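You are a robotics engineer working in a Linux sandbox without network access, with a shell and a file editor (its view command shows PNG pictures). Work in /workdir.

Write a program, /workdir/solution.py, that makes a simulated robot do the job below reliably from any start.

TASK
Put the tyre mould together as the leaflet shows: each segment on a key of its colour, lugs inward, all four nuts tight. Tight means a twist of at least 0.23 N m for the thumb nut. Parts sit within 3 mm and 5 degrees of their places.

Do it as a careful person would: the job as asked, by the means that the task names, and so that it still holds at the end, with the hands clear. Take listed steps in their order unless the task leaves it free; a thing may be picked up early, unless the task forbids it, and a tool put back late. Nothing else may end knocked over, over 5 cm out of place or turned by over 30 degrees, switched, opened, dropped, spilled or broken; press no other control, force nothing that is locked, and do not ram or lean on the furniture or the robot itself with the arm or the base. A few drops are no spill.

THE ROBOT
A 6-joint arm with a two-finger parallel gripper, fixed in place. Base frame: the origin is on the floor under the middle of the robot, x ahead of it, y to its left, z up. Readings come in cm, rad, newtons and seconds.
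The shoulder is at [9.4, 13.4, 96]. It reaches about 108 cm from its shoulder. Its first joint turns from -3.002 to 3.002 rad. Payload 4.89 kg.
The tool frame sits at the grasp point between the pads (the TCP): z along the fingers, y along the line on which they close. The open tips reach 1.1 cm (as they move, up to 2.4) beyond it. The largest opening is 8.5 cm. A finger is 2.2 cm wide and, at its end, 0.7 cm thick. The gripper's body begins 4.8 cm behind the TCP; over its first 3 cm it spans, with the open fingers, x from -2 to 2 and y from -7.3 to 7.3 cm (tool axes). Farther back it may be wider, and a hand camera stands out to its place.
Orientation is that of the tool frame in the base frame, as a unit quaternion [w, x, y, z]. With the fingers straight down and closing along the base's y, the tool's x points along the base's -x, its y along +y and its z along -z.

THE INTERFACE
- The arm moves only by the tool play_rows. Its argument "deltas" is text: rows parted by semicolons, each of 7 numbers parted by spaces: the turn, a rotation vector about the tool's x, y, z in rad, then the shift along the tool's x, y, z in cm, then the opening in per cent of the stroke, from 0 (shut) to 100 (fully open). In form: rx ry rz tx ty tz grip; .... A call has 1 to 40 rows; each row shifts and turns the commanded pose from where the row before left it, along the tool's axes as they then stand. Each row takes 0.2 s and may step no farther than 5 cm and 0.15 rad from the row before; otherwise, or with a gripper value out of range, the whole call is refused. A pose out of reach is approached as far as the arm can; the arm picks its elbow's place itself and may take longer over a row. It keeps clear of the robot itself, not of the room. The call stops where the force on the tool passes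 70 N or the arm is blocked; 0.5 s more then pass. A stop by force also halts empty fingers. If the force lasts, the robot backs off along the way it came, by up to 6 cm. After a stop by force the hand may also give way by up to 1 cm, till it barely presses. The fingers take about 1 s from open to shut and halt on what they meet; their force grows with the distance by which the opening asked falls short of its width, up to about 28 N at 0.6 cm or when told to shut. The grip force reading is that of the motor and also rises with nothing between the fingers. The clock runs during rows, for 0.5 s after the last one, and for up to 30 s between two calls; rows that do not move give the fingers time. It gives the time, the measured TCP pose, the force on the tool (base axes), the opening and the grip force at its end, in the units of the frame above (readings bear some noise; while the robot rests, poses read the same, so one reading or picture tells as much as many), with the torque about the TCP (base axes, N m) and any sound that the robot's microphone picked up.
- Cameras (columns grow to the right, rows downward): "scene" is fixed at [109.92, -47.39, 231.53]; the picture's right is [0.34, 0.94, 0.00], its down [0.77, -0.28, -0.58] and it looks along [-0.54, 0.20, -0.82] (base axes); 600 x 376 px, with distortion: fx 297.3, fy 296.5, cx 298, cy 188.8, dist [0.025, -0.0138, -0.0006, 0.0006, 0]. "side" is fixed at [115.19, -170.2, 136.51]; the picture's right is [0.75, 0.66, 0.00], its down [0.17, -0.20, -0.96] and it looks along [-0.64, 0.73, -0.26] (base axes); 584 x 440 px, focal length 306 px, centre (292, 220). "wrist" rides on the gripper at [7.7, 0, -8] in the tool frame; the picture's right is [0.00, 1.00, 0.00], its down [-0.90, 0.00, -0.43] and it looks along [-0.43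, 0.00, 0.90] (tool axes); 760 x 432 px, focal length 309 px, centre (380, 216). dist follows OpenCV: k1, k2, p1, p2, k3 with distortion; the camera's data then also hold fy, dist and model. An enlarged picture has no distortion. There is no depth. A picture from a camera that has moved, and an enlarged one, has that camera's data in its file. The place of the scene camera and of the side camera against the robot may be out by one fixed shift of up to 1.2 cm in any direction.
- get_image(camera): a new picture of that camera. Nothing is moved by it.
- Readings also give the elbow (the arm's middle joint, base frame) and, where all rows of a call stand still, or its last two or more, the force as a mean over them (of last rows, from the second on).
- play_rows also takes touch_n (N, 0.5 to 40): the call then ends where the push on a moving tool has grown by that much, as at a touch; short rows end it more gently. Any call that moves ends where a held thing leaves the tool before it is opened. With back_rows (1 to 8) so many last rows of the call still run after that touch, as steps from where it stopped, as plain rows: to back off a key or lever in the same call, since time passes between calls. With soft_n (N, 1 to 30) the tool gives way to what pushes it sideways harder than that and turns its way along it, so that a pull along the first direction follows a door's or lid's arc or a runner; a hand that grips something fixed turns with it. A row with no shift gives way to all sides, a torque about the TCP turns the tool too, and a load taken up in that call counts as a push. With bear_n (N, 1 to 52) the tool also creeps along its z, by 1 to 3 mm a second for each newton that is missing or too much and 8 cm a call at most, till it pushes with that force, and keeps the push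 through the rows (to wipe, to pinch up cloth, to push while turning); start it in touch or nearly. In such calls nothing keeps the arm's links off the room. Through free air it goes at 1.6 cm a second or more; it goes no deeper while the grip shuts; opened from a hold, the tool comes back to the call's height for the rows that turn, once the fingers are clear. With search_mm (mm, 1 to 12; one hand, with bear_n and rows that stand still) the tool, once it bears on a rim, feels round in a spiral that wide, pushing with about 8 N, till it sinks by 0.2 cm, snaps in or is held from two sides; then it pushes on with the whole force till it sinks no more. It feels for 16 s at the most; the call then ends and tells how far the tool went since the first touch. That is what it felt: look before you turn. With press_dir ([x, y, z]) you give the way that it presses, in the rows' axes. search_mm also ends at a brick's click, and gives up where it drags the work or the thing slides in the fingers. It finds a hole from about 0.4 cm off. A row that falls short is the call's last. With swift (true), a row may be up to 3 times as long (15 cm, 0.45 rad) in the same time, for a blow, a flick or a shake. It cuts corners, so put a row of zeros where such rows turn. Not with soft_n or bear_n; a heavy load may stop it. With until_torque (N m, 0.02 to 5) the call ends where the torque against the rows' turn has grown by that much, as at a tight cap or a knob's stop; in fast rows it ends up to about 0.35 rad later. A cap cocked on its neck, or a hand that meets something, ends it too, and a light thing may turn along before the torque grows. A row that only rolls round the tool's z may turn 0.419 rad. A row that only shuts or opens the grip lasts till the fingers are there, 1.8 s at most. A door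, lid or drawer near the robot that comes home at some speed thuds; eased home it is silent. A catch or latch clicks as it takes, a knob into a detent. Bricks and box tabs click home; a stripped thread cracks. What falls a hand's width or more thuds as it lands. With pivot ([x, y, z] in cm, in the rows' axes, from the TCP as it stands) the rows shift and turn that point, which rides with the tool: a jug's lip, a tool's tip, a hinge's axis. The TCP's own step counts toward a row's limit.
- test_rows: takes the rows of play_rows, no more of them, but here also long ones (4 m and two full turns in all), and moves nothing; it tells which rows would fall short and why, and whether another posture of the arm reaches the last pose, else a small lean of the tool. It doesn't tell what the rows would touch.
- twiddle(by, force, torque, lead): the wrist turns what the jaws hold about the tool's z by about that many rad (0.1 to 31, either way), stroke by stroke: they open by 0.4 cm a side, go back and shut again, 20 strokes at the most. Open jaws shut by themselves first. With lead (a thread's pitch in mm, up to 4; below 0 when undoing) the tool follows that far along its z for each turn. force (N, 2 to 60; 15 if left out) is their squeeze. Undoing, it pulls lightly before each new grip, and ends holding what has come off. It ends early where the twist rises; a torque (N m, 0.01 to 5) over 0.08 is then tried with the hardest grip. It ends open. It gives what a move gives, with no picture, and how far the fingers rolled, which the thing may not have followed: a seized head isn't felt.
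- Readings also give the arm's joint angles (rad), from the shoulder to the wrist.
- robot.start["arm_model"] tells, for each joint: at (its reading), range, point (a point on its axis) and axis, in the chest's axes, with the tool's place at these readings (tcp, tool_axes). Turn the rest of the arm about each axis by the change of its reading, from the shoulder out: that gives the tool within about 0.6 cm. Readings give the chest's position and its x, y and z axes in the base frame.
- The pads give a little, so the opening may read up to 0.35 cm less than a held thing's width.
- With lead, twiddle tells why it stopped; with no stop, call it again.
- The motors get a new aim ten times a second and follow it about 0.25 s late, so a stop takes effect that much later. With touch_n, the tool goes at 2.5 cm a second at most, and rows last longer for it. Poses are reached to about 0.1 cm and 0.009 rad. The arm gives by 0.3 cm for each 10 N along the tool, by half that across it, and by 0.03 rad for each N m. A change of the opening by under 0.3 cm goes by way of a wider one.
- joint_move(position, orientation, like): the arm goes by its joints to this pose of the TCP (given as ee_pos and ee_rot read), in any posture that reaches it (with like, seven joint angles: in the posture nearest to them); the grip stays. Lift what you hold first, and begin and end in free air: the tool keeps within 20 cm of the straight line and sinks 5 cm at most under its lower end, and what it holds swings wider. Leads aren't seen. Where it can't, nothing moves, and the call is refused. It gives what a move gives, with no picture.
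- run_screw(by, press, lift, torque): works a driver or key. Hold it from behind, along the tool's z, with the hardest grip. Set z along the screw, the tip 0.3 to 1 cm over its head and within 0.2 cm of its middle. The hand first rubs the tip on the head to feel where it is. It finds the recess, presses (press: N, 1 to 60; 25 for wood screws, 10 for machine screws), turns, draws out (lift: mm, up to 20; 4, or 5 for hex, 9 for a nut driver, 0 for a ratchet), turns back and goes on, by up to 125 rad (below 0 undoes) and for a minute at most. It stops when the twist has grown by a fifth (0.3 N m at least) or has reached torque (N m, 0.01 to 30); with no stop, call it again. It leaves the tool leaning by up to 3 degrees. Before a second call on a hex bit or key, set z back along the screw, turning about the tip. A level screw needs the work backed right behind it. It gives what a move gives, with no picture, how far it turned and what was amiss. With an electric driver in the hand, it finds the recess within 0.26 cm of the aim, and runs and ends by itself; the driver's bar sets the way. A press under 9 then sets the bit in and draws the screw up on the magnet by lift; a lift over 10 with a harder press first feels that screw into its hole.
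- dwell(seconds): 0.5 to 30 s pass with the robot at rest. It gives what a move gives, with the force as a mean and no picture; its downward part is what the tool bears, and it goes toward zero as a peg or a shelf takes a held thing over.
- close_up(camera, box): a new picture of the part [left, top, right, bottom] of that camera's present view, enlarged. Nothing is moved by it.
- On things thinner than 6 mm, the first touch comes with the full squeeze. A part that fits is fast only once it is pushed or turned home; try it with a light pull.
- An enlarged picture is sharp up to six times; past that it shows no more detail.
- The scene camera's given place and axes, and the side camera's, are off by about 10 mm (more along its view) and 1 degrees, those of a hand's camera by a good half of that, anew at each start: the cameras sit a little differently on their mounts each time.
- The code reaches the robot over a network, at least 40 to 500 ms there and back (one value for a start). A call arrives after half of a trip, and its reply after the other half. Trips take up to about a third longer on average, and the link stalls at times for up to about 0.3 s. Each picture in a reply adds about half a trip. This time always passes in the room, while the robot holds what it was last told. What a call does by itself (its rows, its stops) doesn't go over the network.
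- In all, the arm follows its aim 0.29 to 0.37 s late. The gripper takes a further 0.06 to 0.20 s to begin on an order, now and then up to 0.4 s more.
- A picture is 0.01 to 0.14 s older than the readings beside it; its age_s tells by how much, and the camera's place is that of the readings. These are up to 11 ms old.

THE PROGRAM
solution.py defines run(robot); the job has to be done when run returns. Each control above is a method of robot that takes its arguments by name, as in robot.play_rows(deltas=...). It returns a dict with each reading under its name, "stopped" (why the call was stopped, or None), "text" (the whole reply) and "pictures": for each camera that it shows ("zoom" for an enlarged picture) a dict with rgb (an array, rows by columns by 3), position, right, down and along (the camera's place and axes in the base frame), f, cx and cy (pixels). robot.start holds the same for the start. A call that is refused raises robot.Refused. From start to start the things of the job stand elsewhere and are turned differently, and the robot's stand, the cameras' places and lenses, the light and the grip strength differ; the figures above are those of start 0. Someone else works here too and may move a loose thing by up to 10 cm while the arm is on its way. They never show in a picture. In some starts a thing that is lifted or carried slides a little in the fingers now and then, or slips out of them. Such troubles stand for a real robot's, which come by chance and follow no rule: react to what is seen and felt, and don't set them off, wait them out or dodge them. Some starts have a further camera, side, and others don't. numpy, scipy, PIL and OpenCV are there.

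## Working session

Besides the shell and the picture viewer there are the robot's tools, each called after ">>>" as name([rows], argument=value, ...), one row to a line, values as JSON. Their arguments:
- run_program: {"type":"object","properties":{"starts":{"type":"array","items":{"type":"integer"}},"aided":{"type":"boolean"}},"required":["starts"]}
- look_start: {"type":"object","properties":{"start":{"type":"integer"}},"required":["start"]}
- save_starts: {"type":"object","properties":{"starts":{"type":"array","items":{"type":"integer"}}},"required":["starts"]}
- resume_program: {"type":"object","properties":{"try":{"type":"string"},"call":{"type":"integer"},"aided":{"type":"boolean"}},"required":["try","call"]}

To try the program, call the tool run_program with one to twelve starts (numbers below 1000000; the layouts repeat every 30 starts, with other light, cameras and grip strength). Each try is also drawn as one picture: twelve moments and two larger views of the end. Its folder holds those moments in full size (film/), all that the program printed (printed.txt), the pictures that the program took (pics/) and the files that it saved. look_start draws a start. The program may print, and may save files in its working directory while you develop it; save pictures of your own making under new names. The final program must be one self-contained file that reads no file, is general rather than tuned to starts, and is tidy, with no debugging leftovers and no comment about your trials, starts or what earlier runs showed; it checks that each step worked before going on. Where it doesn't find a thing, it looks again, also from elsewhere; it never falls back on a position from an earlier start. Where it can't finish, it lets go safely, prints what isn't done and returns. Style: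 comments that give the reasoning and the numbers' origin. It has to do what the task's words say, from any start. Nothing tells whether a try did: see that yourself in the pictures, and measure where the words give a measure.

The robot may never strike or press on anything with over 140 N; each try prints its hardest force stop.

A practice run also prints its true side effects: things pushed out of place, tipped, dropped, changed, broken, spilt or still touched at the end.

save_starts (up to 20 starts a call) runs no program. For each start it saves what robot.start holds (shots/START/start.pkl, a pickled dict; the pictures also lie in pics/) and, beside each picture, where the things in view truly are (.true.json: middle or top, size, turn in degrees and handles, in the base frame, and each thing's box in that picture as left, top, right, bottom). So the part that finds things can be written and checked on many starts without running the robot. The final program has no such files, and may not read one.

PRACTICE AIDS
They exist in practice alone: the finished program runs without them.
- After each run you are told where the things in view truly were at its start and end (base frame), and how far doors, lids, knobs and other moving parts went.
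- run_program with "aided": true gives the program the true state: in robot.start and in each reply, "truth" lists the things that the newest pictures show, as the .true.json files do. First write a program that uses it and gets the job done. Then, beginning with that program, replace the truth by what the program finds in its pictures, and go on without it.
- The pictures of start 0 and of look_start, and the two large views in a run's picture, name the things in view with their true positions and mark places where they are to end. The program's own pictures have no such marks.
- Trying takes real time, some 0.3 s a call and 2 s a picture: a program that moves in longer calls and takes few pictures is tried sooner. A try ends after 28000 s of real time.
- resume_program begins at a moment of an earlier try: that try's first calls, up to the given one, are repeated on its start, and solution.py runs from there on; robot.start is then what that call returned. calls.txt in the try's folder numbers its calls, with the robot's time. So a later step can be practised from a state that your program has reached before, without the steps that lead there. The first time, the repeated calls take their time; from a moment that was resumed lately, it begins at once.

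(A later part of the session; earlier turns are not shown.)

```bash
cd /workdir; cat src/h_eyes.py
```

```text
# ----------------------------------------------------------------------------------------
# Looking at the bench
# ----------------------------------------------------------------------------------------
class Trouble(Exception):
    """A step did not go as planned; 'where' is the spot that needs another look."""

    def __init__(self, text, where=None):
        super().__init__(text)
        self.where = where


KEYS = 7.67 * heading(np.arange(8) * np.pi / 4) + 0.3 * Z
BED_THICKNESS, BOARD_THICKNESS = 1.8, 0.8
COUNTS = {RING: 1, UPPER: 1, LOWER: 1, CORE: 1, COARSE: 4, FINE: 4, BUSH: 4, NUT: 4}
GROUPS = ((RING,), (UPPER,), (LOWER,), (CORE,), (COARSE, FINE), (BUSH,), (NUT,))
SURE = 0.38  # in close pictures parts score 0.45 to 0.7, chance likenesses under 0.3
FLAT = (1.0, 1.0, 0.03, 0.001, 0.001, 0.1)


def find_keys(view, pixels_per_cm):
    """The bed's pose and its keys' pixels, from the octagon of red and blue spots; None if it isn't there."""
    small = cv2.GaussianBlur(view.rgb, (0, 0), 0.7)
    around = cv2.medianBlur(small.clip(0, 255).astype(np.uint8), int(2 * pixels_per_cm) * 2 + 1)
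    a, b, _ = np.moveaxis(chroma(small) - chroma(around.astype(np.float32)), -1, 0)
    spots, slopes = [], []
    for mask in (a > 0.35, (a < -0.12) & (b < -0.25)):
        _, _, stats, centres = cv2.connectedComponentsWithStats(mask.astype(np.uint8))
        area = stats[:, cv2.CC_STAT_AREA] / pixels_per_cm ** 2
        spots.append(centres[(area > 0.4) & (area < 6)] + 0.5)
        rays = np.column_stack([(spots[-1] - view.centre) / view.focal, np.ones(len(spots[-1]))]) @ view.camera[:3, :3].T
        slopes.append(rays / -rays[:, 2:])
    best = None
    # Any two red spots may be opposite keys; how far apart they look gives the bed's depth.
    for p, q in combinations(slopes[0], 2) if len(slopes[1]) else ():
        depth = 2 * KEYS[0, 0] / norm(p - q)
        bed = pose(view.eye + depth * (p + q) / 2 - 0.3 * Z, rot(azimuth(p - q) * Z))
        misses = [norm(view.eye + depth * slopes[k % 2] - key) for k, key in enumerate(apply(bed, KEYS))]
        count = sum(miss.min() < 0.9 for miss in misses)
        if count >= 7 and 0.6 < view.focal / depth / pixels_per_cm < 1.7 and (best is None or count > best[0]):
            best = count, bed, [spots[k % 2][miss.argmin()] for k, miss in enumerate(misses) if miss.min() < 0.9]
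    return best and best[1:]


class Eyes:
    """Takes pictures with the hand camera, and keeps what is known of the bench."""

    def __init__(self, robot, arm):
        self.robot, self.arm = robot, arm
        self.mount, self.grey = np.eye(4), np.zeros(3)
        self.bed = self.frame = self.cells = self.ground = self.allowed = self.free = None
        self.loose, self.fitted = [], []
        self.ghosts = []  # parts that were not there when the hand came for them
        self.surveys = self.rounds = 0

    @property
    def bench(self):
        return self.bed.position[2] - BED_THICKNESS

    @property
    def mould(self):
        return [self.bed] + [Thing(solid, self.bed.T @ place) for solid, place in self.fitted]

    def relief(self, without=None):
        return self.ground.with_things([thing for thing in self.mould + self.loose if thing is not without])

    def look(self, point=None, radius=None):
        """A picture from where the hand is, enlarged to a radius about a point if those are given."""
        if point is None:
            picture = self.robot.get_image(camera="wrist")["pictures"]["wrist"]
        else:
            x, y, depth = apply(inv(self.arm.pose @ CAMERA @ self.mount), point)
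            size = np.array([WIDTH, HEIGHT]) / 2
            half = size * np.clip(radius * FOCAL / depth / size[1], 1 / 6, 1)
            centre = np.clip(size + FOCAL * np.array([x, y]) / depth, half, 2 * size - half)
            box = [int(value) for value in (*(centre - half), *(centre + half))]
            picture = self.robot.close_up(camera="wrist", box=box)["pictures"]["zoom"]
        return View(picture, self.arm.reading["finger_gap"], self.mount, self.grey)

    def go_and_face(self, point, yaw, pitch, distance):
        """Aims the camera at a point, which comes to lie just above the fingers in the picture.

        Where the arm can't take that view, it turns outward and leans: out for a far point, back for a near one."""
        outward = azimuth(point - self.arm.base)
        lean = 0.5 if norm((point - self.arm.base)[:2]) > 55 else -0.9
        for share in np.linspace(0, 1, 21):
            R = hand(yaw + share * wrap(outward - yaw), pitch + share * (lean - pitch))
            T = pose(point - R @ (CAMERA[:3, 3] + distance * rot(0.1 * Y) @ CAMERA[:3, 2]), R)
            if self.arm.reaches(T):
                raised = shifted(self.arm.aim, max(0, T[2, 3] - self.arm.aim[2, 3]) * Z)
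                self.arm.move(raised, T, T, step=12, turn=0.4, swift=True)
                return

    def find_bed(self):
        """Looks down on the room round the robot, from ever wider angles, until the keys show."""
        start = self.arm.pose[:3, 3] - self.arm.base
        for turn in (0.4, -0.4, 1.2, -1.2, 0.8, 0.0, 2.0, -2.0):
            angle = azimuth(start) + turn
            self.arm.move(pose(self.arm.base + 50 * heading(angle) + start[2] * Z, hand(angle, -0.3)))
            view = self.look()
            for pixels_per_cm in (7, 4):
                found = find_keys(view, pixels_per_cm)
                if found:
                    return found[0]
        raise Trouble("the bed was not found")

    def calibrate(self, bed):
        """Sees the bed from four sides, and solves for the camera's true mount and the bed's pose together."""
        views, sightings = [], []
        for yaw, pitch, distance in ((-1.7, 0, 26), (0, -0.35, 28), (0.9, 0.35, 28), (1.9, 0, 26)):
            self.go_and_face(bed[:3, 3], azimuth(bed[:3, 3] - self.arm.base) + yaw, pitch, distance)
            view = self.look(bed[:3, 3], 13.5)
            views.append(view)
            found = find_keys(view, view.focal / distance)
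            if found:
                seen = pose(found[0][:3, 3], rot(wrap(azimuth(found[0][:3, 0]) - azimuth(bed[:3, 0]), np.pi / 2) * Z) @ bed[:3, :3])
                keys = view.project(apply(seen, KEYS))[0]
                sightings += [(view, KEYS[norm(keys - spot).argmin()], spot) for spot in found[1]]
        if len(sightings) < 21:
            raise Trouble("the keys were not seen from enough sides")

        def adjust(step):
            mount = self.mount @ pose(step[4:7], rot(step[7:]))
            for view in views:
                view.set_mount(mount)
            return mount, pose(bed[:3, 3] + step[:3], rot(step[3] * Z) @ bed[:3, :3])

        def misses(step):
            moved = adjust(step)[1]
            return np.concatenate([view.project(apply(moved, key))[0] - spot for view, key, spot in sightings])

        self.mount, bed = adjust(least_squares(misses, np.zeros(10), loss="soft_l1").x)
        for reach in CLOSE_FIT + (0.02, 0.02):
            H, g = np.eye(10), np.zeros(10)
            for view, points, motion, error, votes, sigma in matches(views, BED, bed, reach):
                local = motion @ view.camera[:3, :3]
                J = np.column_stack([motion, np.cross(points - bed[:3, 3], motion)[:, 2],
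                                     -local, -np.cross(apply(view.to_camera, points), local)])
                H, g = H + J.T * (votes / sigma ** 2) @ J, g + J.T * (votes / sigma ** 2) @ error
            self.mount, bed = adjust(np.linalg.solve(H, g))
        if fit(views, BED, bed, [0.03], FLAT)[1] < 0.35:
            raise Trouble("the camera could not be calibrated")
        plain = apply(bed, 4 * heading(np.arange(40.0)))
        self.grey = np.median(np.vstack([chroma(view.rgb[view.pixels(plain)[:2]]) for view in views[1:2]]), 0)
        self.bed = Thing(BED, bed)
        # The bed stands square to the bench, whose front is the side that faces the robot.
        toward = azimuth(bed[:3, 3] - self.arm.base)
        self.frame = pose(bed[:3, 3] - BED_THICKNESS * Z, rot((toward + wrap(azimuth(bed[:3, 0]) - toward, np.pi / 2)) * Z))
        across, along = np.mgrid[-36:39:CELL, -69:72:CELL]
        self.cells = apply(self.frame, np.dstack([across, along, 0 * along]))

    def survey(self):
        """Pictures of the whole bench from two rows of places 36 cm above it, a little elsewhere each time."""
        views, offset = [], (0, 5, -5)[self.surveys % 3]
        self.surveys += 1
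        for across, along in ((-13, 14), (-13, 41), (12, 41), (12, 14), (12, -13), (12, -40), (-13, -40), (-13, -13)):
            point = apply(self.frame, (across + offset / 2, along + offset, 0))
            self.go_and_face(point, azimuth(self.frame[:3, 0]), -0.25, 36)
            views.append(self.look())
        return views

    def look_round(self, point):
        """Enlarged pictures of a spot from three sides."""
        views, self.rounds = [], self.rounds + 1
        for yaw, pitch in ((-1.3, -0.05), (0.0, -0.4), (1.3, 0.05))[::(-1) ** self.rounds]:
            self.go_and_face(point, azimuth(point - self.arm.base) + yaw + 0.3 * np.sin(self.rounds), pitch, 30)
            views.append(self.look(point, 13))
        return views

    def missing(self, solid):
        return COUNTS[solid] - sum(thing.solid is solid for thing in self.mould + self.loose)

    def within(self, point, radius):
        return norm((self.cells - point)[..., :2]) < radius

    def strike_off(self, views, things):
        """Forgets the parts that the pictures no longer show in their places."""
        for thing in things:
            near = best_views(views, thing.position)
            if len(near) > 1 and judge(near, thing.solid, thing.T, 0.12) < 0.15:
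                log("  gone", thing.solid.name, thing.position)  #dbg
                self.loose.remove(thing)

    def take_stock(self, views, allowed, least, groups=GROUPS, thorough=0):
        """Adds the missing parts that the pictures show, the big ones first.

        Thorough, it also looks for them on top of what is known (1), and leaning in any way (2)."""
        for view in views:
            view.margin = -0.8 if thorough else 500
            view.claim(self.mould + self.loose)
        for kinds in groups:
            wanted, found = {solid: self.missing(solid) for solid in kinds}, []
            for solid in [solid for solid in kinds if wanted[solid] > 0]:
                rests = any_rests(solid) if thorough > 1 else RESTS[solid]
                seeds = find_seeds(views, solid, rests, self.cells, allowed, self.relief() if thorough else self.ground)
                found += follow_up(views, solid, seeds, 20 if thorough > 1 else 6)
            found = [thing for thing in found if not any(map(thing.overlaps, self.mould + self.loose))]
            for thing in found:
                thing.score -= 0.1 * sum(map(thing.resembles, self.ghosts))
            chosen = choose(found, wanted, least)
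            for thing in chosen:
                self.loose.append(thing)
                for view in views:
                    view.claim([thing])
                log("  found", thing.solid.name, thing.position, "tilt %.0f score %.2f" % (np.degrees(tilt(thing.T)), thing.score), "thorough" * thorough)  #dbg
            for thing in choose([t for t in found if not any(map(t.overlaps, chosen))], {s: 1 for s in kinds}, 0.25): log("    (not)", thing.solid.name, thing.position, "tilt %.0f score %.2f" % (np.degrees(tilt(thing.T)), thing.score))  #dbg

    def unexplained(self, views):
        """Cells over which most views see neither bench nor board nor a known part."""
        for view in views:
            view.margin = 500
            view.claim(self.mould + self.loose)
        blobs = np.zeros(self.allowed.shape, bool)
        for height in (0.3, 1.8, 4.2):
            counts = colour_counts(views, self.ground.under(self.cells) + height * Z)
            blobs |= opened(counts[..., :WOOD].sum(2) > 0.7 * counts.sum(2), 0.5)
        return blobs & self.allowed

    def search(self, point=None, views=None):
        """Looks for what is missing: near a point, then wherever something unknown shows, and then ever harder."""
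        looks = []

        def look_at(spot):
            looks.append((self.look_round(spot * (1, 1, 0) + (self.bench + 2) * Z), self.allowed & self.within(spot, 12)))
            log("  look at", spot[:2])  #dbg
            self.strike_off(looks[-1][0], [thing for thing in self.loose if norm((thing.position - spot)[:2]) < 10])
            self.take_stock(*looks[-1], SURE)

        def done():
            return not any(map(self.missing, COUNTS))

        if point is not None:
            look_at(point)
            self.take_stock(*looks[0], SURE, thorough=1)
        if done():
            return
        views = views or self.survey()
        self.strike_off(views, list(self.loose))
        self.take_stock(views, self.allowed, 0.35, GROUPS[:3])
        blobs = self.unexplained(views)
        # Blobs near the bed count more: far ones are mostly glare on the bench.
        weight = np.exp(-(norm(self.cells - self.bed.position) / 60) ** 2)
        while blobs.any() and not done() and len(looks) < 16:
            best = ndimage.gaussian_filter(blobs * weight, 5 / CELL).argmax()
            spot = self.cells.reshape(-1, 3)[best]
            look_at(spot)
            blobs &= ~self.within(spot, 10)
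            blobs = opened(blobs & ~self.covered(), 0.5)
            if looks[:-1] and not self.unexplained(looks[-1][0])[looks[-1][1]].any():
                looks.pop()
        if not done():
            look_at(self.bed.position)
        for thorough, least in ((1, SURE), (2, SURE), (1, 0.28)):
            for look in looks:
                if not done():
                    self.take_stock(*look, least, thorough=thorough)

    def covered(self):
        """Cells under, or close beside, the known parts."""
        return self.relief().under(self.cells, 4)[..., 2] > self.ground.under(self.cells, 4)[..., 2] + 0.3

    def free_spots(self, thing, count=3):
        """Spots of bare bench near a thing, with room for it and for the open hand."""
        relief = self.relief(without=thing)
        flat = relief.heights[relief.cells(self.cells)] < self.bench + 0.1
        room = CELL * ndimage.distance_transform_edt(flat) > max(thing.solid.radius + 2, 6)
        spots = self.cells[room & self.free]
        spots = spots[(norm(spots - thing.position) > 5) & (norm((spots - self.arm.base)[:, :2]) < 82)]
        chosen = []
        while len(spots) and len(chosen) < count:
            chosen.append(spots[norm(spots - thing.position).argmin()])
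            spots = spots[norm(spots - chosen[-1]) > 10]
        return chosen

    def map_bench(self, views):
        """Maps the bench and what else is on it: two boards, the leaflet, rags."""
        counts = colour_counts(views, self.cells + 0.4 * Z)
        wood, board = (counts[..., colour] > 0.5 * counts.sum(2) for colour in (WOOD, BOARD))
        corners = cv2.convexHull(cv2.findNonZero(opened(wood, 1.5).astype(np.uint8)))
        on_bench = cv2.fillConvexPoly(np.zeros(wood.shape, np.uint8), corners, 1) > 0
        heights = np.zeros(wood.shape, np.float32)
        # Parts hide some of each board, so it is taken as the rectangle round its blue.
        patches, count = ndimage.label(opened(board, 0.6))
        for patch in (patches == k + 1 for k in range(count)):
            if patch.sum() * CELL ** 2 > 150:
                corners = cv2.boxPoints(cv2.minAreaRect(cv2.findNonZero(patch.astype(np.uint8))))
                cv2.fillConvexPoly(heights, np.round(corners).astype(int), BOARD_THICKNESS)
        self.set_ground(heights)
        self.take_stock(views, on_bench, 0.3, GROUPS[:3])
        # Whatever else is wide and hides the bench is clutter; the leaflet's drawings must not pass for parts.
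        counts = colour_counts(views, self.cells + 0.4 * Z)
        hidden = counts[..., WOOD:].sum(2) <= 0.2 * counts.sum(2)
        floor = ~on_bench & ((self.cells - self.bed.position) @ self.frame[:3, 0] < 0)
        wide = grown(opened(hidden & ~floor, 5), 4) & (heights == 0)
        clutter = wide & hidden
        self.set_ground(np.maximum(heights, on_bench * np.minimum(CELL * ndimage.distance_transform_edt(clutter), 10)))
        self.allowed = grown(on_bench, 0.6) & ~grown(opened(clutter, 1), 0.6) & self.within(self.arm.base, 105)
        self.free = ~grown(~on_bench | wide, 5)

    def set_ground(self, heights):
        """Carries heights over the bench from the cells' grid to the relief's."""
        self.ground = Relief(self.bed.position, None)
        y, x = np.mgrid[:Relief.SIZE, :Relief.SIZE] * Relief.STEP + self.ground.corner[::-1, None, None]
        local = (np.dstack([x, y, 0 * x]) - self.cells[0, 0]) @ self.frame[:3, 1::-1]
        heights = cv2.remap(heights.astype(np.float32), (local / CELL).astype(np.float32), None, cv2.INTER_NEAREST)
        self.ground.heights = heights + np.float32(self.bench)
```

```bash
cd /workdir; cat src/i_job.py src/t_dev.py
```

```text
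# ----------------------------------------------------------------------------------------
# Handling parts
# ----------------------------------------------------------------------------------------
STUD_TOP = 7.0
BLOCKED = 40  # a plan that costs more than this runs into something
RELEASE = 0.7  # how much wider the fingers open to let go
Plan = namedtuple("Plan", "cost thing grasp part opening goal")
NO_PLAN = Plan(np.inf, *[None] * 5)


def cheapest(plans):
    return min(plans, key=lambda plan: plan.cost, default=NO_PLAN)


def way_out(tool):
    """The direction nearest to upward in which the pads slide along what is between them."""
    return unit(Z - tool[2, 1] * tool[:3, 1])


class Hand:
    """Picks parts up, carries them and puts them down."""

    def __init__(self, robot):
        self.robot, self.arm = robot, Arm(robot)
        self.eyes = Eyes(robot, self.arm)
        self.held = None  # the part in the hand, with its pose in the tool's frame
        self.failed_grasps = []

    def hand_cost(self, relief, tool, width, opening):
        if tool[2, 2] > -0.3 or not (self.arm.reaches(tool) and self.arm.reaches(shifted(tool, 12 * Z))):
            return np.inf
        _, last, _, _, lowest = self.arm.joints(tool)
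        # The wrist's housings have a radius of 6 cm and must pass over the parts.
        if lowest < self.eyes.bench + 13:
            return np.inf
        return relief.crowding(apply(tool, hand_points(width, opening))) + 0.15 * abs(last)

    def pick_options(self, relief, thing, grasp):
        for part in equivalents(thing.solid, thing.T):
            tool = part @ grasp.tool
            failures = sum(norm(tool[:3, 3] - T[:3, 3]) < 1.5 and abs(tool[:3, 1] @ T[:3, 1]) > 0.9
                           and tool[:3, 2] @ T[:3, 2] > 0.98 for T in self.failed_grasps)
            for spare, extra in ((1.5, 0), (0.7, 2.5)):
                opening = min(grasp.width + spare, STROKE)
                cost = grasp.cost + extra + min(7 * failures, 21) + self.hand_cost(relief, tool, grasp.width, opening)
                yield Plan(cost, thing, grasp, part, opening, None)

    def plan(self, thing, goals, final):
        """The grasp that leaves the hand most room, both where the part lies and at one of the goals."""
        relief, best = self.eyes.relief(without=thing), NO_PLAN
        for grasp in GRASPS[thing.solid]:
            if final and not grasp.final or grasp.cost > best.cost:
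                continue
            pick = cheapest(self.pick_options(relief, thing, grasp))
            if pick.cost >= min(best.cost, 2 * BLOCKED):
                continue
            turned_to = self.arm.lean_and_yaw(pick.part @ grasp.tool)[3]
            for goal in goals:
                tool = goal @ grasp.tool
                cost = pick.cost + self.hand_cost(relief, tool, grasp.width, grasp.width + RELEASE)
                if cost < best.cost:
                    cost += 0.15 * abs(self.arm.lean_and_yaw(tool)[3] - turned_to) + 0.03 * norm(goal[:3, 3] - thing.position)
                    best = cheapest([best, pick._replace(cost=cost, goal=goal)])
        return best

    def check(self, stopped):
        if stopped:
            raise Trouble(stopped, self.arm.pose[:3, 3])

    def travel(self, goal):
        """Up, across and down, with the hand and what it holds 1 cm over the studs and all else on the way."""
        points = hand_points(0, np.ceil(max(self.arm.gap, self.arm.reading["finger_gap"])))
        if self.held:
            points = np.vstack([points, self.held.cloud])
        relief, level = self.eyes.relief(), -np.inf
        for T in [self.arm.aim] + self.arm.path([goal], 1.5):
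            there = apply(T, points)
            floor = np.maximum(relief.widened[-1][relief.cells(there)], self.eyes.bed.position[2] + STUD_TOP)
            level = max(level, T[2, 3] + (floor - there[:, 2]).max() + 1.0)
        ends = [shifted(T, max(0, level - T[2, 3]) * Z) for T in (self.arm.aim, goal)]
        # The ring hangs from one side, with little grip to spare for jolts.
        pace = 0.6 if self.held and self.held.solid is RING else 1.0
        self.check(self.arm.move(*ends, goal, step=4.8 * pace, turn=0.145 * pace, eased=bool(self.held)))

    def feel_to(self, goal, force):
        """Moves to a pose unless something pushes back. Returns by how much the hand fell short."""
        way = unit(goal[:3, 3] - self.arm.aim[:3, 3])
        stopped = self.arm.move(goal, step=0.5, touch_n=force)
        short = goal[:3, 3] - self.arm.pose[:3, 3]
        log("    feel: short %.2f" % (short @ way), short, "F", self.arm.reading["wrist_force"], "touch" if stopped else "")  #dbg
        if stopped and "as was asked" not in stopped:
            self.check(stopped)
        return short @ way if stopped else 0.0

    def rise(self, by, way=Z):
        self.check(self.arm.move(shifted(self.arm.aim, by * way), eased=bool(self.held)))

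    def inspect(self, thing):
        """Measures a loose part from close by, and strikes it off if it isn't there."""
        view = self.eyes.look(thing.position, 1.25 * thing.solid.radius + 1)
        T, score = measure([view], thing.solid, thing.T, (0.5, 0.5, 0.05, 0.005, 0.005, 0.2), (0.7, 0.7, 0.3, 0.15, 0.15, 0.3))
        judged = judge([view], thing.solid, T, 0.05)
        log("    inspect: moved", T[:3, 3] - thing.position, "tilt %.1f score %.2f judged %.2f" % (np.degrees(tilt(T)), score, judged))  #dbg
        if score < 0.28 or judged < 0.22:
            self.eyes.loose.remove(thing)
            self.eyes.ghosts.append(thing)
            raise Trouble("the %s is not where it was" % thing.solid.name, thing.position)
        thing.T = T

    def pick_up(self, plan):
        thing, grasp = plan.thing, plan.grasp
        log("  pick: cost %.1f opening %.1f" % (plan.cost, plan.opening), thing.position, "lean %.0f" % np.degrees(np.arccos(-(plan.part @ grasp.tool)[2, 2])), "t", self.arm.reading["t"])  #dbg
        self.arm.gap = plan.opening
        spin, up = inv(thing.T) @ plan.part, way_out(plan.part @ grasp.tool)
        # From 7 cm back along the fingers the part is in the middle of the picture.
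        tool = plan.part @ grasp.tool
        self.travel(shifted(tool, 4 * Z - 3 * tool[:3, 2]))
        self.inspect(thing)
        tool = thing.T @ spin @ grasp.tool
        self.failed_grasps.append(tool)
        self.check(self.arm.settle(shifted(tool, 2.5 * up), up))
        if self.feel_to(tool, 6) > 0.35:
            raise Trouble("the fingers met something", thing.position)
        in_hand = inv(self.arm.pose) @ thing.T @ spin
        gap = self.arm.grip(0)
        log("    grip: gap %.2f for %.2f" % (gap, grasp.width), "F", self.arm.reading["wrist_force"], "in hand", in_hand[:3, 3])  #dbg
        if not -0.5 < gap - grasp.width < 0.3:
            self.arm.grip(plan.opening)
            raise Trouble("the fingers did not close on the %s" % thing.solid.name, thing.position)
        self.eyes.loose.remove(thing)
        # Shutting the fingers has drawn the part to the middle between them, and square to the pads.
        ideal = inv(grasp.tool)
        self.held = Thing(thing.solid, shifted(ideal, (in_hand[:3, 3] - ideal[:3, 3]) * [1, 0, 1]))
        self.check(self.arm.move(shifted(self.arm.aim, 2 * Z), step=0.7))
        self.failed_grasps.pop()

    def check_hold(self):
        """Measures how the part sits in the fingers; it may have slid."""
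        solid, tool = self.held.solid, self.arm.pose
        expected = tool @ self.held.T
        view = self.eyes.look(expected[:3, 3], 1.1 * solid.radius + 0.6)
        turn = 0.005 if solid in (LOWER, CORE, BUSH, NUT) else 0.05
        T, score = measure([view], solid, expected, (0.15, 0.1, 0.05, turn, turn, turn), (0.5, 0.2, 0.5, 0.1, 0.2, 0.1), tool[:3, :3])
        change = inv(tool) @ T @ inv(self.held.T)  #dbg
        log("    hold: moved", (inv(tool) @ T)[:3, 3] - self.held.position, "turned", np.degrees(rotvec(change[:3, :3])), "score %.2f" % score, "gap", self.arm.reading["finger_gap"])  #dbg
        if score < 0.22:
            raise Trouble("the %s has slid in the fingers" % solid.name, tool[:3, 3])
        self.held.T = inv(tool) @ T

    def let_go(self):
        self.held = None
        self.arm.grip(self.arm.reading["finger_gap"] + RELEASE)

    def resting_poses(self, thing, rotations):
        return [pose(spot - (thing.solid.cloud @ R[2]).min() * Z, R)
                for spot in self.eyes.free_spots(thing) for R in rotations]

    def put_down(self, goal):
        """Sets the held part on the bench by touch."""
        solid, tool = self.held.solid, goal @ inv(self.held.T)
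        self.travel(shifted(tool, 2.5 * Z))
        self.feel_to(shifted(tool, -0.8 * Z), 4)
        thing = Thing(solid, shifted(goal, (self.arm.pose @ self.held.T - goal)[:3, 3] * [1, 1, 0]))
        self.let_go()
        self.eyes.loose.append(thing)
        self.rise(5, way_out(tool))

    def set_aside(self, thing):
        """Moves a part to a free spot: upright, or else on its side, from where the next hold can right it."""
        for up in (Z, X, -X):
            rotations = [rot(angle * Z) @ rot(swing(up, Z)) for angle in ANY_HEADING[::2]]
            plan = self.plan(thing, self.resting_poses(thing, rotations), False)
            log("  aside:", thing.solid.name, up, "cost %.1f" % plan.cost)  #dbg
            if plan.cost < BLOCKED:
                self.pick_up(plan)
                self.travel(shifted(plan.goal @ plan.grasp.tool, 5 * Z))
                self.check_hold()
                self.put_down(plan.goal)
                return True
        return False

    def empty(self):
        """Puts down whatever is in the fingers, and takes the hand up out of the way."""
        if self.held and self.arm.reading["finger_gap"] > 0.5:
            thing = Thing(self.held.solid, self.arm.pose @ self.held.T)
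            relief = self.eyes.relief()
            width = round(self.arm.reading["finger_gap"], 1)
            goals = self.resting_poses(thing, [rot(angle * Z) @ thing.T[:3, :3] for angle in ANY_HEADING[::3]])
            if goals:
                goal = min(goals, key=lambda T: self.hand_cost(relief, T @ inv(self.held.T), width, width + RELEASE))
                self.put_down(goal)
                return goal[:3, 3]
        if self.held:
            self.let_go()
        self.rise(max(self.eyes.bed.position[2] + STUD_TOP + 6 - self.arm.aim[2, 3], 0))
        return None


# ----------------------------------------------------------------------------------------
# The job
# ----------------------------------------------------------------------------------------
def seat(angle, radius, height):
    """A part's place in the bed's frame, whose origin is the middle of its top face."""
    return pose(radius * heading(np.array(angle)) + height * Z, rot(angle * Z))


QUARTERS = np.arange(4) * np.pi / 2
# The leaflet's steps: the part, its places, the height at which its underside meets what guides it, and how far
# over its place the hand lets go: of the ring because a finger is inside it, of a nut where the thread begins.
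Step = namedtuple("Step", "solid places entry let_go")
STEPS = (Step(LOWER, [seat(0, 0, 1.1)], 4.0, 0),
         Step(COARSE, [seat(a, 7.55, 2.2) for a in QUARTERS], 0.7, 0),
         Step(FINE, [seat(a + np.pi / 4, 7.55, 2.2) for a in QUARTERS], 4.4, 0),
         Step(CORE, [seat(0, 0, 3.3)], 4.0, 0),
         Step(RING, [seat(0, 0, 1.2)], 4.4, 4.25),
         Step(BUSH, [seat(a + np.pi / 4, 11.4, 2.2) for a in QUARTERS], STUD_TOP, 0),
         Step(UPPER, [seat(0, 0, 5.7)], STUD_TOP, 0),
         Step(NUT, [seat(a + np.pi / 4, 11.4, 6.0) for a in QUARTERS], STUD_TOP, 0.8))
PITCH = 1.25  # mm, of the studs' M8 thread


class Job(Hand):
    def open_places(self, step):
        return [place for place in step.places if not any(
            solid is step.solid and norm(place[:3, 3] - taken[:3, 3]) < 1 for solid, taken in self.eyes.fitted)]

    def check_bed(self):
        view = self.eyes.look().claim(self.eyes.mould[1:] + [Thing(self.held.solid, self.arm.pose @ self.held.T)])
        T, score = measure([view], BED, self.eyes.bed.T, (0.02, 0.02, 0.01, 1e-4, 1e-4, 0.001), FLAT)
        log("    bed: moved", T[:3, 3] - self.eyes.bed.position, "turned %.2f score %.2f" % (np.degrees(wrap(azimuth(T[:3, 0]) - azimuth(self.eyes.bed.T[:3, 0]))), score))  #dbg

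    def insert(self, step, place):
        """Takes the held part down onto its pin, key or stud. 'place' is where to let go, in the bed's frame."""
        solid = step.solid
        underside = place[2, 3] - solid.middle[2]

        def tool(lift, outward=0.0):
            return self.eyes.bed.T @ place @ pose((outward, 0, lift)) @ inv(self.held.T)

        # A segment comes down 0.35 cm too far out, where its wedge leaves 0.15 cm to each neighbour.
        outward = 0.35 if solid in (COARSE, FINE) else 0.0
        self.travel(tool(STUD_TOP + 1.3 - underside, outward))
        self.check_bed()
        for attempt in range(6):
            self.check_hold()
            aside = 0.17 * heading(np.array(attempt * np.pi / 2)) * (attempt > 1)
            self.check(self.arm.settle(shifted(tool(step.entry + 0.4 - underside, outward), aside)))
            short = self.feel_to(shifted(tool(-0.2, outward), aside), 8 + 2 * attempt)
            if short < 0.45:
                break
            self.check(self.arm.move(tool(step.entry + 1.3 - underside, outward), step=1.0))
        else:
            raise Trouble("the %s did not go home" % solid.name, self.eyes.bed.position)
        if outward:
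            self.rise(0.15)
            self.feel_to(shifted(self.arm.aim, tool(0, -0.1)[:3, 3] - tool(0, outward)[:3, 3]), 6)

    def look_at_place(self, solid, place, lifts=(0,)):
        """How a part sits against its place, and how much of it shows there."""
        goal = self.eyes.bed.T @ place
        view = self.eyes.look(goal[:3, 3], 1.2 * solid.radius + 1).claim(self.eyes.mould)
        tight = (0.15, 0.05, 0.03, 0.01, 0.01, 0.01) if solid in (COARSE, FINE) else (0.04, 0.04, 0.2, 0.01, 0.01, 0.01)
        T, score = max((measure([view], solid, shifted(goal, lift * Z), tight, (0.4, 0.4, 0.5, 0.1, 0.1, 0.1), goal[:3, :3])
                        for lift in lifts), key=lambda pair: pair[1])
        error = inv(goal) @ T
        log("    placed: off", error[:3, 3], "turned", np.degrees(rotvec(error[:3, :3])), "score %.2f" % score)  #dbg
        return error, score

    def press_ring_home(self, place):
        """The ring slides down by itself, unless it cocks; then the shut fingers press on its high side."""
        for _ in range(10):
            centre = apply(self.eyes.bed.T, place[:3, 3])
            self.eyes.go_and_face(centre, azimuth(centre - self.arm.base), 0.1, 29)
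            error, score = self.look_at_place(RING, place, np.arange(0, 4.5, 0.7))
            tops = apply(place @ error, 9.6 * heading(QUARTERS - azimuth(place[:3, 0])) + 1.2 * Z)[:, 2]
            if tops.max() < 2.6:
                return
            # A finger's side passes 0.2 cm outside the segments; the ring's highest side goes 1 cm under its lowest.
            angle = azimuth(self.eyes.bed.T[:3, 0]) + QUARTERS[tops.argmax()]
            point = self.eyes.bed.position + 10.1 * heading(angle) + fingertip(0) * Z
            tool = min((pose(point, hand(angle + turn)) for turn in (0, np.pi)), key=lambda T: abs(self.arm.joints(T)[1]))
            self.arm.gap = 0
            self.travel(shifted(tool, (tops.max() + 4) * Z))
            self.check(self.arm.settle(shifted(tool, (tops.max() + 2.2) * Z)))
            self.feel_to(shifted(tool, max(tops.min() - 1.0, 2.1) * Z), 18)
            self.rise(8)
        raise Trouble("the closing ring is stuck")

    def tighten(self, place):
        bed, grasp = self.eyes.bed.T, GRASPS[NUT][0]
        tools = [T @ grasp.tool for T in equivalents(NUT, bed @ place)]
        relief = self.eyes.relief()
        tool = min(tools, key=lambda T: abs(self.arm.joints(T)[1]))
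        self.arm.gap = 4.0
        self.travel(shifted(tool, 4 * Z))
        self.check(self.arm.settle(shifted(tool, 2 * Z)))
        self.feel_to(tool, 6)
        for _ in range(6):
            reply = self.arm.reading = self.robot.twiddle(by=31, force=15, torque=0.3, lead=PITCH)
            self.arm.aim = self.arm.pose
            log("    twiddle:", {k: v for k, v in reply.items() if k not in ("text", "pictures", "truth", "joint angles", "elbow", "chest position", "chest axes")}, "z", self.arm.pose[2, 3] - tool[2, 3])  #dbg
            if reply["stopped"]:
                break
        self.arm.grip(4.0)
        self.rise(7)

    def install(self, step, plan):
        solid = step.solid
        place = inv(self.eyes.bed.T) @ plan.goal
        self.pick_up(plan)
        self.insert(step, place)
        self.let_go()
        self.rise(7, way_out(self.arm.aim))
        if solid is NUT:
            self.look_at_place(solid, place)
            self.tighten(place)
        place = shifted(place, -step.let_go * Z)
        if solid is RING:
            self.press_ring_home(place)
        else:
            self.look_at_place(solid, place)
        self.eyes.fitted.append((solid, place))

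    def advance(self, step):
        """Fits one part, or else does what brings that nearer."""
        solid, bed = step.solid, self.eyes.bed.T
        things = [thing for thing in self.eyes.loose if thing.solid is solid]
        if not things:
            raise Trouble("no %s was found" % solid.name)
        raised = [bed @ shifted(place, step.let_go * Z) for place in self.open_places(step)]
        goals = [T for place in raised for T in equivalents(solid, place) if T[2, 2] > 0]
        if solid is UPPER:
            goals = [raised[0] @ pose(R=rot(a * Z)) for a in QUARTERS]
        plan = cheapest(self.plan(thing, goals, True) for thing in things)
        if plan.cost < BLOCKED:
            self.install(step, plan)
        elif not any(self.set_aside(thing) for thing in things):
            raise Trouble("the hand finds no way to the %s" % solid.name, things[0].position)

    def begin(self):
        self.eyes.calibrate(self.eyes.find_bed())
        views = self.eyes.survey()
        self.eyes.map_bench(views)
        self.eyes.search(views=views)

    def run(self):
        if self.eyes.bed is None:  #dbg
            self.begin()
        troubles = 0
        for step in STEPS:
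            while self.open_places(step) and troubles < 8:
                checkpoint(self)  #dbg
                log(step.solid.name)  #dbg
                try:
                    self.advance(step)
                except Trouble as trouble:
                    log("  TROUBLE", trouble, self.arm.pose[:3, 3])  #dbg
                    troubles += 1
                    spot = self.empty()
                    self.eyes.search(trouble.where if spot is None else spot)


import pickle, time, base64, zlib, sys, traceback
np.set_printoptions(suppress=True, linewidth=200, precision=2)
SOLIDS = {s.name: s for s in (BED, *COUNTS)}
CALLS = [0]; PICS = [0]; LOG = open('log.txt', 'a')
def log(*a):
    print("#%d" % CALLS[0], *[np.array(x) if isinstance(x, (list, tuple)) else x for x in a], file=LOG, flush=True)
class Counting:
    def __init__(self, r): self.r = r; self.start = r.start; self.Refused = r.Refused
    def __getattr__(self, name):
        def call(**k):
            CALLS[0] += 1
            out = getattr(self.r, name)(**k)
            if "sound" in out and out["sound"]: log("    SOUND", out["sound"])
            if name in ("close_up", "get_image"): PICS[0] += 1
            return out
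        return call
def checkpoint(job):
    e = job.eyes
    pickle.dump(dict(calls=CALLS[0], mount=e.mount, grey=e.grey, bed=e.bed.T, frame=e.frame, free=np.packbits(e.free), allowed=np.packbits(e.allowed), centre=e.ground.centre,
                     heights=zlib.compress(e.ground.heights.tobytes()), aim=job.arm.aim, gap=job.arm.gap, base=job.arm.base,
                     reading={k: v for k, v in job.arm.reading.items() if k not in ("pictures", "truth")},
                     loose=[(t.solid.name, t.T, t.score) for t in e.loose], fitted=[(s.name, T) for s, T in e.fitted],
                     ghosts=[(t.solid.name, t.T) for t in e.ghosts], failed=job.failed_grasps),
                open("state%d.pkl" % CALLS[0], "wb"))
def restore(robot, s):
    robot.start = dict(robot.start, **s["reading"]); robot.start["arm_model"] = {"point": [np.zeros(3)]}; robot.start["chest position"] = s["base"]
    job = Job(robot); e = job.eyes; CALLS[0] = s["calls"]
    e.mount, e.grey, e.bed, e.frame = s["mount"], s["grey"], Thing(BED, s["bed"]), s["frame"]
    across, along = np.mgrid[-36:39:CELL, -69:72:CELL]
    e.cells = apply(e.frame, np.dstack([across, along, 0 * along]))
    e.free = np.unpackbits(s["free"])[:across.size].reshape(across.shape) > 0
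    e.allowed = np.unpackbits(s.get("allowed", s["free"]))[:across.size].reshape(across.shape) > 0
    e.ground = Relief(s["centre"], np.frombuffer(zlib.decompress(s["heights"]), np.float32).reshape(Relief.SIZE, -1).copy())
    e.loose = [Thing(SOLIDS[n], T, sc) for n, T, sc in s["loose"]]; e.fitted = [(SOLIDS[n], T) for n, T in s["fitted"]]
    job.arm.aim, job.arm.gap = s["aim"], s["gap"]; job.failed_grasps = s.get("failed", []); e.ghosts = [Thing(SOLIDS[n], T) for n, T in s.get("ghosts", [])]
    return job
def run(robot):
    t0 = time.time(); robot = Counting(robot)
    job = restore(robot, pickle.loads(base64.b64decode(STATE))) if STATE else Job(robot)
    try:
        exec(SCRIPT, dict(globals(), job=job, robot=robot)) if SCRIPT else job.run()
    except Exception:
        print(traceback.format_exc())
    print("real %.0f cpu %.0f robot %.0f" % (time.time() - t0, time.process_time(), job.arm.reading["t"]))
```

```bash
cd /workdir; cat my/build.py my/dev.py my/t13.py my/t9.py my/m.py; ls runs/014_start0 | head -50; ls runs/009_start28
```

```text
# usage: build.py final | dev [state.pkl] [script.py]
import sys,glob,base64,re
src=''.join(open(f).read() for f in sorted(glob.glob('/workdir/src/[a-s]_*.py')))
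if sys.argv[1]=='final':
    src=''.join(l for l in src.splitlines(True) if not l.rstrip().endswith('#dbg'))+open('/workdir/src/z_run.py').read()
else:
    st=[a for a in sys.argv[2:] if a.endswith('.pkl')]; sc=[a for a in sys.argv[2:] if a.endswith('.py')]
    src+=open('/workdir/src/t_dev.py').read()+'STATE=%r\nSCRIPT=%r\n'%(base64.b64encode(open(st[0],'rb').read()) if st else None,open(sc[0]).read() if sc else None)
open('/workdir/solution.py','w').write(src); compile(src,'solution.py','exec')
import sys,pickle,glob,json,time,os
for _f in sorted(glob.glob('/workdir/src/[a-s]_*.py')): exec(compile(open(_f).read(),_f,'exec'))
def loadpic(run,n,kind='zoom'):
    p=json.load(open(f'/workdir/runs/{run}/pics/{n}_{kind}.json')); p={k:np.array(v) for k,v in p.items()}; p['rgb']=cv2.imread(f'/workdir/runs/{run}/pics/{n}_{kind}.png')[:,:,::-1]; return p
def draw(view,items,k=1,crop=None,text=None,size=None):
    im=np.clip(view.rgb[:,:,::-1],0,255).astype(np.uint8)
    o=np.zeros(2)
    if crop is not None:
        uv,d=view.project(np.array(crop[0],float)); h=crop[1]*view.focal/d; o=uv-h; k=size/(2*h)
        im=cv2.warpAffine(im,np.array([[k,0,-k*(o[0]-.5)-.5],[0,k,-k*(o[1]-.5)-.5]]),(size,size),flags=cv2.INTER_CUBIC)
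    else: im=cv2.resize(im,None,fx=k,fy=k,interpolation=cv2.INTER_CUBIC)
    for solid,T in items:
        P,D,_=solid.outline(apply(inv(T),view.eye)); P=apply(T,P); D=D@T[:3,:3].T
        uv,d=view.project(P); ok=view.shows(uv,d); e=view.project(P+0.15*solid.spacing*D)[0]-uv
        for a,b in zip(uv[ok],e[ok]):
            cv2.line(im,tuple((((a-b-o)*k-.5)*16).astype(int)),tuple((((a+b-o)*k-.5)*16).astype(int)),(0,255,0),1,cv2.LINE_AA,4)
    if text: cv2.putText(im,text,(3,14),0,.45,(0,255,255),1)
    return im
def mosaic(ims,cols,out='/workdir/my/a.png'):
    h=max(i.shape[0] for i in ims); w=max(i.shape[1] for i in ims)
    ims=[cv2.copyMakeBorder(i,0,h-i.shape[0],0,w-i.shape[1],0) for i in ims]
    while len(ims)%cols: ims.append(ims[0]*0)
    cv2.imwrite(out,np.vstack([np.hstack(ims[i:i+cols]) for i in range(0,len(ims),cols)]))
np.set_printoptions(suppress=True,linewidth=200,precision=3)
log=print
def state(run,n=None):
    fs=sorted(glob.glob(f'/workdir/runs/{run}/state*.pkl'),key=lambda f:int(f.split('state')[-1][:-4]))
    return pickle.load(open(fs[-1] if n is None else f'/workdir/runs/{run}/state{n}.pkl','rb'))
def view(run,n,gap=4,S=None):
    S=S or state(run); kind='zoom' if os.path.exists(f'/workdir/runs/{run}/pics/{n:03d}_zoom.png') else 'wrist'
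    return View(loadpic(run,'%03d'%n,kind),gap,S['mount'],S['grey'])
def pics(run): return sorted(int(os.path.basename(f)[:3 if os.path.basename(f)[3]=='_' else 4]) for f in glob.glob(f'/workdir/runs/{run}/pics/*.png') if not os.path.basename(f).startswith('000'))
class FakeRobot:
    start={'ee_pos':[50,2,111],'ee_rot':[0,0,1,0],'finger_gap':8.5,'t':0,'chest position':[0,0,96],'arm_model':pickle.load(open('/workdir/shots/0/start.pkl','rb'))['arm_model']}
def jobof(run,n=None):
    g=dict(globals()); src=open('/workdir/src/t_dev.py').read(); exec(src[src.index('def restore'):src.index('def run(')],g)
    import zlib; g.update(zlib=zlib,CALLS=[0],SOLIDS={s.name:s for s in (BED,*COUNTS)})
    return g['restore'](FakeRobot(),state(run,n))
def first(run): return min(int(f.split('state')[-1][:-4]) for f in glob.glob(f'/workdir/runs/{run}/state*.pkl'))
exec(open('/workdir/my/dev.py').read())
ims=[]
for run in ['014_start0','014_start2','014_start4']:
    job=jobof(run,first(run)); e=job.eyes; S=state(run,first(run)); e.loose=[]
    V=[view(run,n,8.5,S) for n in pics(run)[5:13]]
    t0=time.time(); e.map_bench(V); b=e.unexplained(V); print(time.time()-t0)
    im=np.dstack([e.allowed*90+e.free*60,b*200+e.covered()*50,(e.ground.under(e.cells)[...,2]-e.bench).clip(0,2)*120]).astype(np.uint8)
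    weight = np.exp(-(norm(e.cells - e.bed.position) / 60) ** 2)
    while b.any():
        best = ndimage.gaussian_filter(b * weight, 5 / CELL).argmax(); spot=e.cells.reshape(-1,3)[best]; b&=~e.within(spot,10); b=opened(b,0.5)
        cv2.circle(im,divmod(int(best),b.shape[1])[::-1],33,(255,255,255))
    ims+=[im[::-1,::-1]]
mosaic(ims,2)
exec(open('/workdir/my/dev.py').read())
CAL=pickle.load(open('my/cal.pkl','rb'))
class Fake:
    start={'ee_pos':[50,2,111],'ee_rot':[0,0,1,0],'finger_gap':8.5,'t':0,'chest position':[0,0,96],'arm_model':pickle.load(open('shots/0/start.pkl','rb'))['arm_model']}
def offline(s):
    M,B=CAL[s]; d=pickle.load(open(f'runs/009_start{s}/data.pkl','rb'))
    v=View(d['cal'][1],8.5,M,0); vv,uu,_,_=v.pixels(apply(B,4*heading(np.arange(40.)))); grey=np.median(chroma(v.rgb[vv,uu]),0)
    V=[View(p,8.5,M,grey) for p in d['survey']]
    job=Job(Fake); e=job.eyes; e.bed=Thing(BED,B); e.frame=pose(B[:3,3]-1.8*Z,rot(np.pi/4*Z))
    across, along = np.mgrid[-36:39:CELL, -69:72:CELL]
    e.cells = apply(e.frame, np.dstack([across, along, 0 * along]))
    return job,V
if __name__=='__main__':
    job,V=offline(int(sys.argv[1])); e=job.eyes; t0=time.time()
    e.take_stock(V,e.cells,0.2); e.map_ground(V); print('detect',time.time()-t0)
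    def install(step,plan):
        tool=plan.part@plan.grasp.tool; tg=plan.goal@plan.grasp.tool
        print(step.solid.name,'cost %.1f own %.1f open %.1f lean %.0f %.0f  %.1fs'%(plan.cost,plan.grasp.cost,plan.opening,np.degrees(np.arccos(-tool[2,2])),np.degrees(np.arccos(-tg[2,2])),time.time()-t0))
        e.loose.remove(plan.thing); e.fitted.append((step.solid,shifted(inv(e.bed.T)@plan.goal,-step.let_go*Z)))
    def pick(plan): e.loose.remove(plan.thing); job.held=plan.thing; print('   regrasp lean %.0f %.0f'%tuple(np.degrees(np.arccos(-(T@plan.grasp.tool)[2,2])) for T in (plan.part,plan.goal)),plan.goal[:3,3])
    def put(goal): e.loose.append(Thing(job.held.solid,goal))
    job.install=install; job.pick_up=pick; job.put_down=put; job.travel=job.check_hold=lambda *a:0
    for step in STEPS:
        for _ in range(8):
            if not job.open_places(step): break
            t0=time.time()
            try: job.advance(step)
            except Trouble as t: print('TROUBLE',t); break
import cv2,numpy as np,sys,glob
# usage: m.py out cols scale flip files...
out,cols,sc,flip=sys.argv[1],int(sys.argv[2]),float(sys.argv[3]),int(sys.argv[4])
ims=[]
for f in sys.argv[5:]:
    im=cv2.imread(f)
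    if flip: im=im[::-1,::-1].copy()
    if ims: im=cv2.resize(im,(ims[0].shape[1],ims[0].shape[0]),interpolation=cv2.INTER_AREA)
    else: im=cv2.resize(im,None,fx=sc,fy=sc,interpolation=cv2.INTER_AREA)
    cv2.putText(im,f.split('/')[-1][:-4],(3,14),0,0.5,(0,255,255),1)
    ims.append(im)
while len(ims)%cols: ims.append(np.zeros_like(ims[0]))
cv2.imwrite(out,np.vstack([np.hstack(ims[i:i+cols]) for i in range(0,len(ims),cols)]))
calls.txt
film
film.png
log.txt
pics
printed.txt
solution.py
state102.pkl
state124.pkl
state146.pkl
state171.pkl
state194.pkl
state217.pkl
state240.pkl
state247.pkl
state26.pkl
state272.pkl
state46.pkl
state68.pkl
calls.txt
data.pkl
film.png
printed.txt
solution.py
```

```bash
cd /workdir; timeout 500 python3 my/t13.py; cat runs/014_start1/log.txt | cut -c1-200 | head -70
```

```text
  found closing ring [88.347 18.622 76.142] tilt 0 score 0.58 
  found upper plate [41.002 74.902 76.589] tilt 4 score 0.49 
  found lower plate [88.388 18.646 76.029] tilt 1 score 0.52 
8.181836366653442
  found closing ring [81.068 31.743 76.178] tilt 0 score 0.50 
  found upper plate [36.256 90.331 76.653] tilt 4 score 0.44 
  found lower plate [81.238 31.869 75.849] tilt 2 score 0.49 
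6.298497200012207
  found closing ring [74.925 19.911 76.093] tilt 0 score 0.51 
  found upper plate [25.62  68.137 76.74 ] tilt 0 score 0.49 
  found lower plate [74.919 19.91  76.032] tilt 1 score 0.54 
10.288641691207886
#26   found closing ring [81.28 11.55 76.11] tilt 0 score 0.52
#26   found upper plate [32.72 60.98 76.77] tilt 0 score 0.49
#26   found lower plate [81.29 11.55 76.06] tilt 1 score 0.56
#26   found bead core [21.09 38.   75.72] tilt 15 score 0.41
#26   found fine segment [72.5  -9.38 77.09] tilt 0 score 0.48
#26   found fine segment [58.69  4.86 77.15] tilt 1 score 0.48
#26   found fine segment [63.79 -2.51 77.07] tilt 2 score 0.47
#26   found coarse segment [ 7.95 63.81 76.25] tilt 0 score 0.47
#26   found fine segment [75.69 -1.95 77.08] tilt 1 score 0.47
#26   found coarse segment [16.6  49.15 77.08] tilt 3 score 0.45
#26   found coarse segment [25.05 46.72 77.1 ] tilt 4 score 0.42
#26   found coarse segment [15.08 71.95 75.99] tilt 3 score 0.36
#26   found bush [47.2  63.6  76.37] tilt 0 score 0.61
#26   found bush [15.31 40.74 76.33] tilt 0 score 0.58
#26   found bush [28.61 42.15 77.16] tilt 0 score 0.57
#26   found bush [38.75 26.7  76.35] tilt 0 score 0.57
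#26   found thumb nut [54.67  9.63 75.98] tilt 2 score 0.58
#26   found thumb nut [47.72 12.19 75.16] tilt 0 score 0.56
#26   found thumb nut [39.96 20.46 75.15] tilt 1 score 0.53
#26   found thumb nut [75.16 32.43 75.92] tilt 3 score 0.53
#26 lower plate
#26   pick: cost 1.4 opening 6.3 [81.29 11.55 76.06] lean 1 t 35.4
#28     inspect: moved [ 0.1   0.02 -0.06] tilt 0.6 score 0.61 judged 0.53
#33     feel: short -0.06 [0.06 0.05 0.06] F [ 0.4 -0.2  0. ] 
#34     grip: gap 4.78 for 4.80 F [-0.7 -0.4  0.5] in hand [-0.06  0.06  1.96]
#37     bed: moved [ 0.01  0.02 -0.  ] turned -0.00 score 0.61
#38     hold: moved [-0.03 -0.02 -0.02] turned [-0.09 -0.21 -0.  ] score 0.48 gap 4.78
#43     feel: short 0.30 [-0.12 -0.03 -0.3 ] F [ 0.2  0.2 -2.5] touch
#46     placed: off [-0.02  0.06 -0.02] turned [ 0.66 -0.04 -0.01] score 0.63
#46 coarse segment
#46   pick: cost 1.3 opening 4.4 [16.6  49.15 77.08] lean 3 t 101.5
#48     inspect: moved [-0.11 -0.01  0.03] tilt 0.5 score 0.69 judged 0.65
#53     feel: short 0.05 [-0.02  0.05 -0.05] F [1.1 0.6 0.1] 
#54     grip: gap 2.92 for 2.90 F [-0.9 -0.7 -0.2] in hand [-0.05  0.22  2.31]
#57     bed: moved [ 0.04 -0.    0.  ] turned -0.02 score 0.63
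#58     hold: moved [ 0.03  0.06 -0.01] turned [0.45 0.09 0.65] score 0.67 gap 2.92
#63     feel: short 0.28 [ 0.03 -0.03 -0.28] F [-0.1  0.2  0.4] touch
#65     feel: short 0.02 [-0.   -0.04  0.02] F [-1.3  1.1 -1.5] 
#68     placed: off [-0.08 -0.03 -0.01] turned [ 0.34  0.26 -0.08] score 0.59
#68 coarse segment
#68   pick: cost 2.2 opening 4.4 [25.05 46.72 77.1 ] lean 4 t 140.2
#70     inspect: moved [-0.07  0.14 -0.02] tilt 0.4 score 0.62 judged 0.63
#75     feel: short -0.05 [ 0.01 -0.01  0.05] F [ 0.4  0.  -0.6] 
#76     grip: gap 2.92 for 2.90 F [-0.5 -0.3  1.2] in hand [-0.76  0.16  2.2 ]
#79     bed: moved [-0.   -0.02  0.01] turned 0.01 score 0.61
#80     hold: moved [-0.03 -0.07 -0.01] turned [ 1.07 -0.32  0.4 ] score 0.70 gap 2.92
#85     feel: short 0.22 [ 0.02 -0.05 -0.23] F [ 0.3  0.2 -0.4] touch
#87     feel: short 0.05 [-0.01 -0.06  0.05] F [ 0.8 -0.2 -2.8] 
#90     placed: off [-0.05 -0.01 -0.01] turned [ 0.15  0.18 -0.3 ] score 0.58
#90 coarse segment
#90   pick: cost 2.2 opening 4.4 [15.08 71.95 75.99] lean 3 t 178.1
#92     inspect: moved [ 0.33 -0.08  0.12] tilt 3.7 score 0.60 judged 0.59
#97     feel: short -0.01 [-0.08  0.05  0.01] F [-0.3  0.  -0.3] 
#98     grip: gap 2.95 for 2.90 F [ 0.3 -0.3  3.1] in hand [ 0.08 -0.16  2.25]
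#101     bed: moved [0.02 0.02 0.01] turned -0.01 score 0.59
#102     hold: moved [ 0.04 -0.08 -0.03] turned [-0.82 -1.74  0.32] score 0.70 gap 2.88
#107     feel: short 0.23 [-0.04  0.03 -0.23] F [-0.1  0.1 -0.6] touch
#109     feel: short 0.02 [-0.01  0.04  0.07] F [-0.7  0.3 -1.6] 
#112     placed: off [-0.07  0.05  0.01] turned [-0.39  0.17 -0.2 ] score 0.57
#112 coarse segment
#112   pick: cost 2.3 opening 4.4 [ 7.95 63.81 76.25] lean 0 t 218.9
#114     inspect: moved [-0.06  0.01 -0.  ] tilt 0.4 score 0.60 judged 0.60
#119     feel: short 0.00 [-0.01  0.04 -0.  ] F [-0.3  0.1 -0.6] 
#120     grip: gap 2.87 for 2.90 F [-0.4  0.  -0.3] in hand [-0.04 -0.22  2.26]
#123     bed: moved [0.01 0.01 0.  ] turned -0.01 score 0.60
#124     hold: moved [ 0.05 -0.07 -0.03] turned [-0.32 -0.49 -0.25] score 0.70 gap 2.87
#129     feel: short 0.22 [-0.02  0.08 -0.22] F [ 0.7 -0.6 -0.6] touch
#131     feel: short 0.03 [-0.02  0.02 -0.02] F [ 1.6  1.1 -2.1] 
#134     placed: off [-0.08 -0.02 -0.01] turned [-0.28  0.15  0.13] score 0.64
#134 fine segment
```

View /workdir/my/a.png

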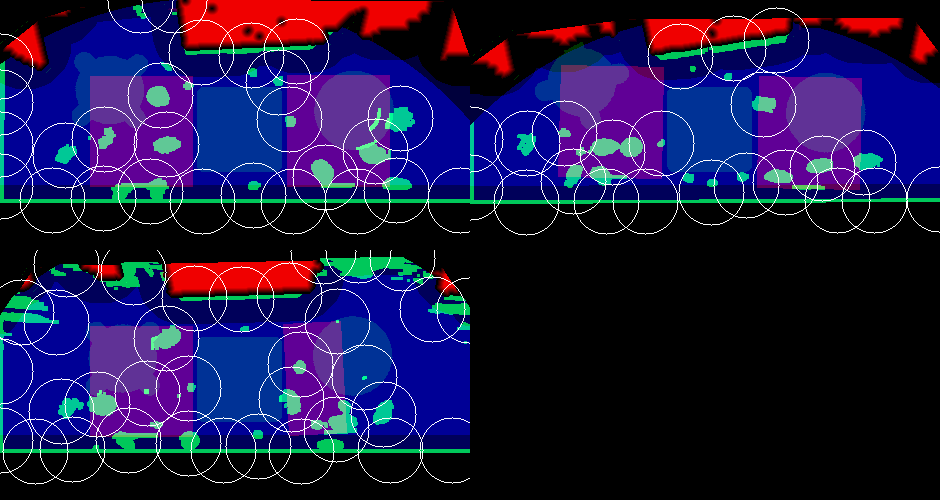

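```bash
cd /workdir; ls runs/014_start0/pics | grep png | head -16; python3 my/m.py my/b.png 3 0.7 1 $(ls runs/014_start4/pics/*.png | grep -v 000_ | sed -n 6,13p)
```

```text
000_scene.png
000_side.png
000_wrist.png
002_wrist.png
004_zoom.png
007_zoom.png
009_zoom.png
011_zoom.png
014_wrist.png
016_wrist.png
018_wrist.png
021_wrist.png
023_wrist.png
025_wrist.png
028_wrist.png
030_wrist.png
```

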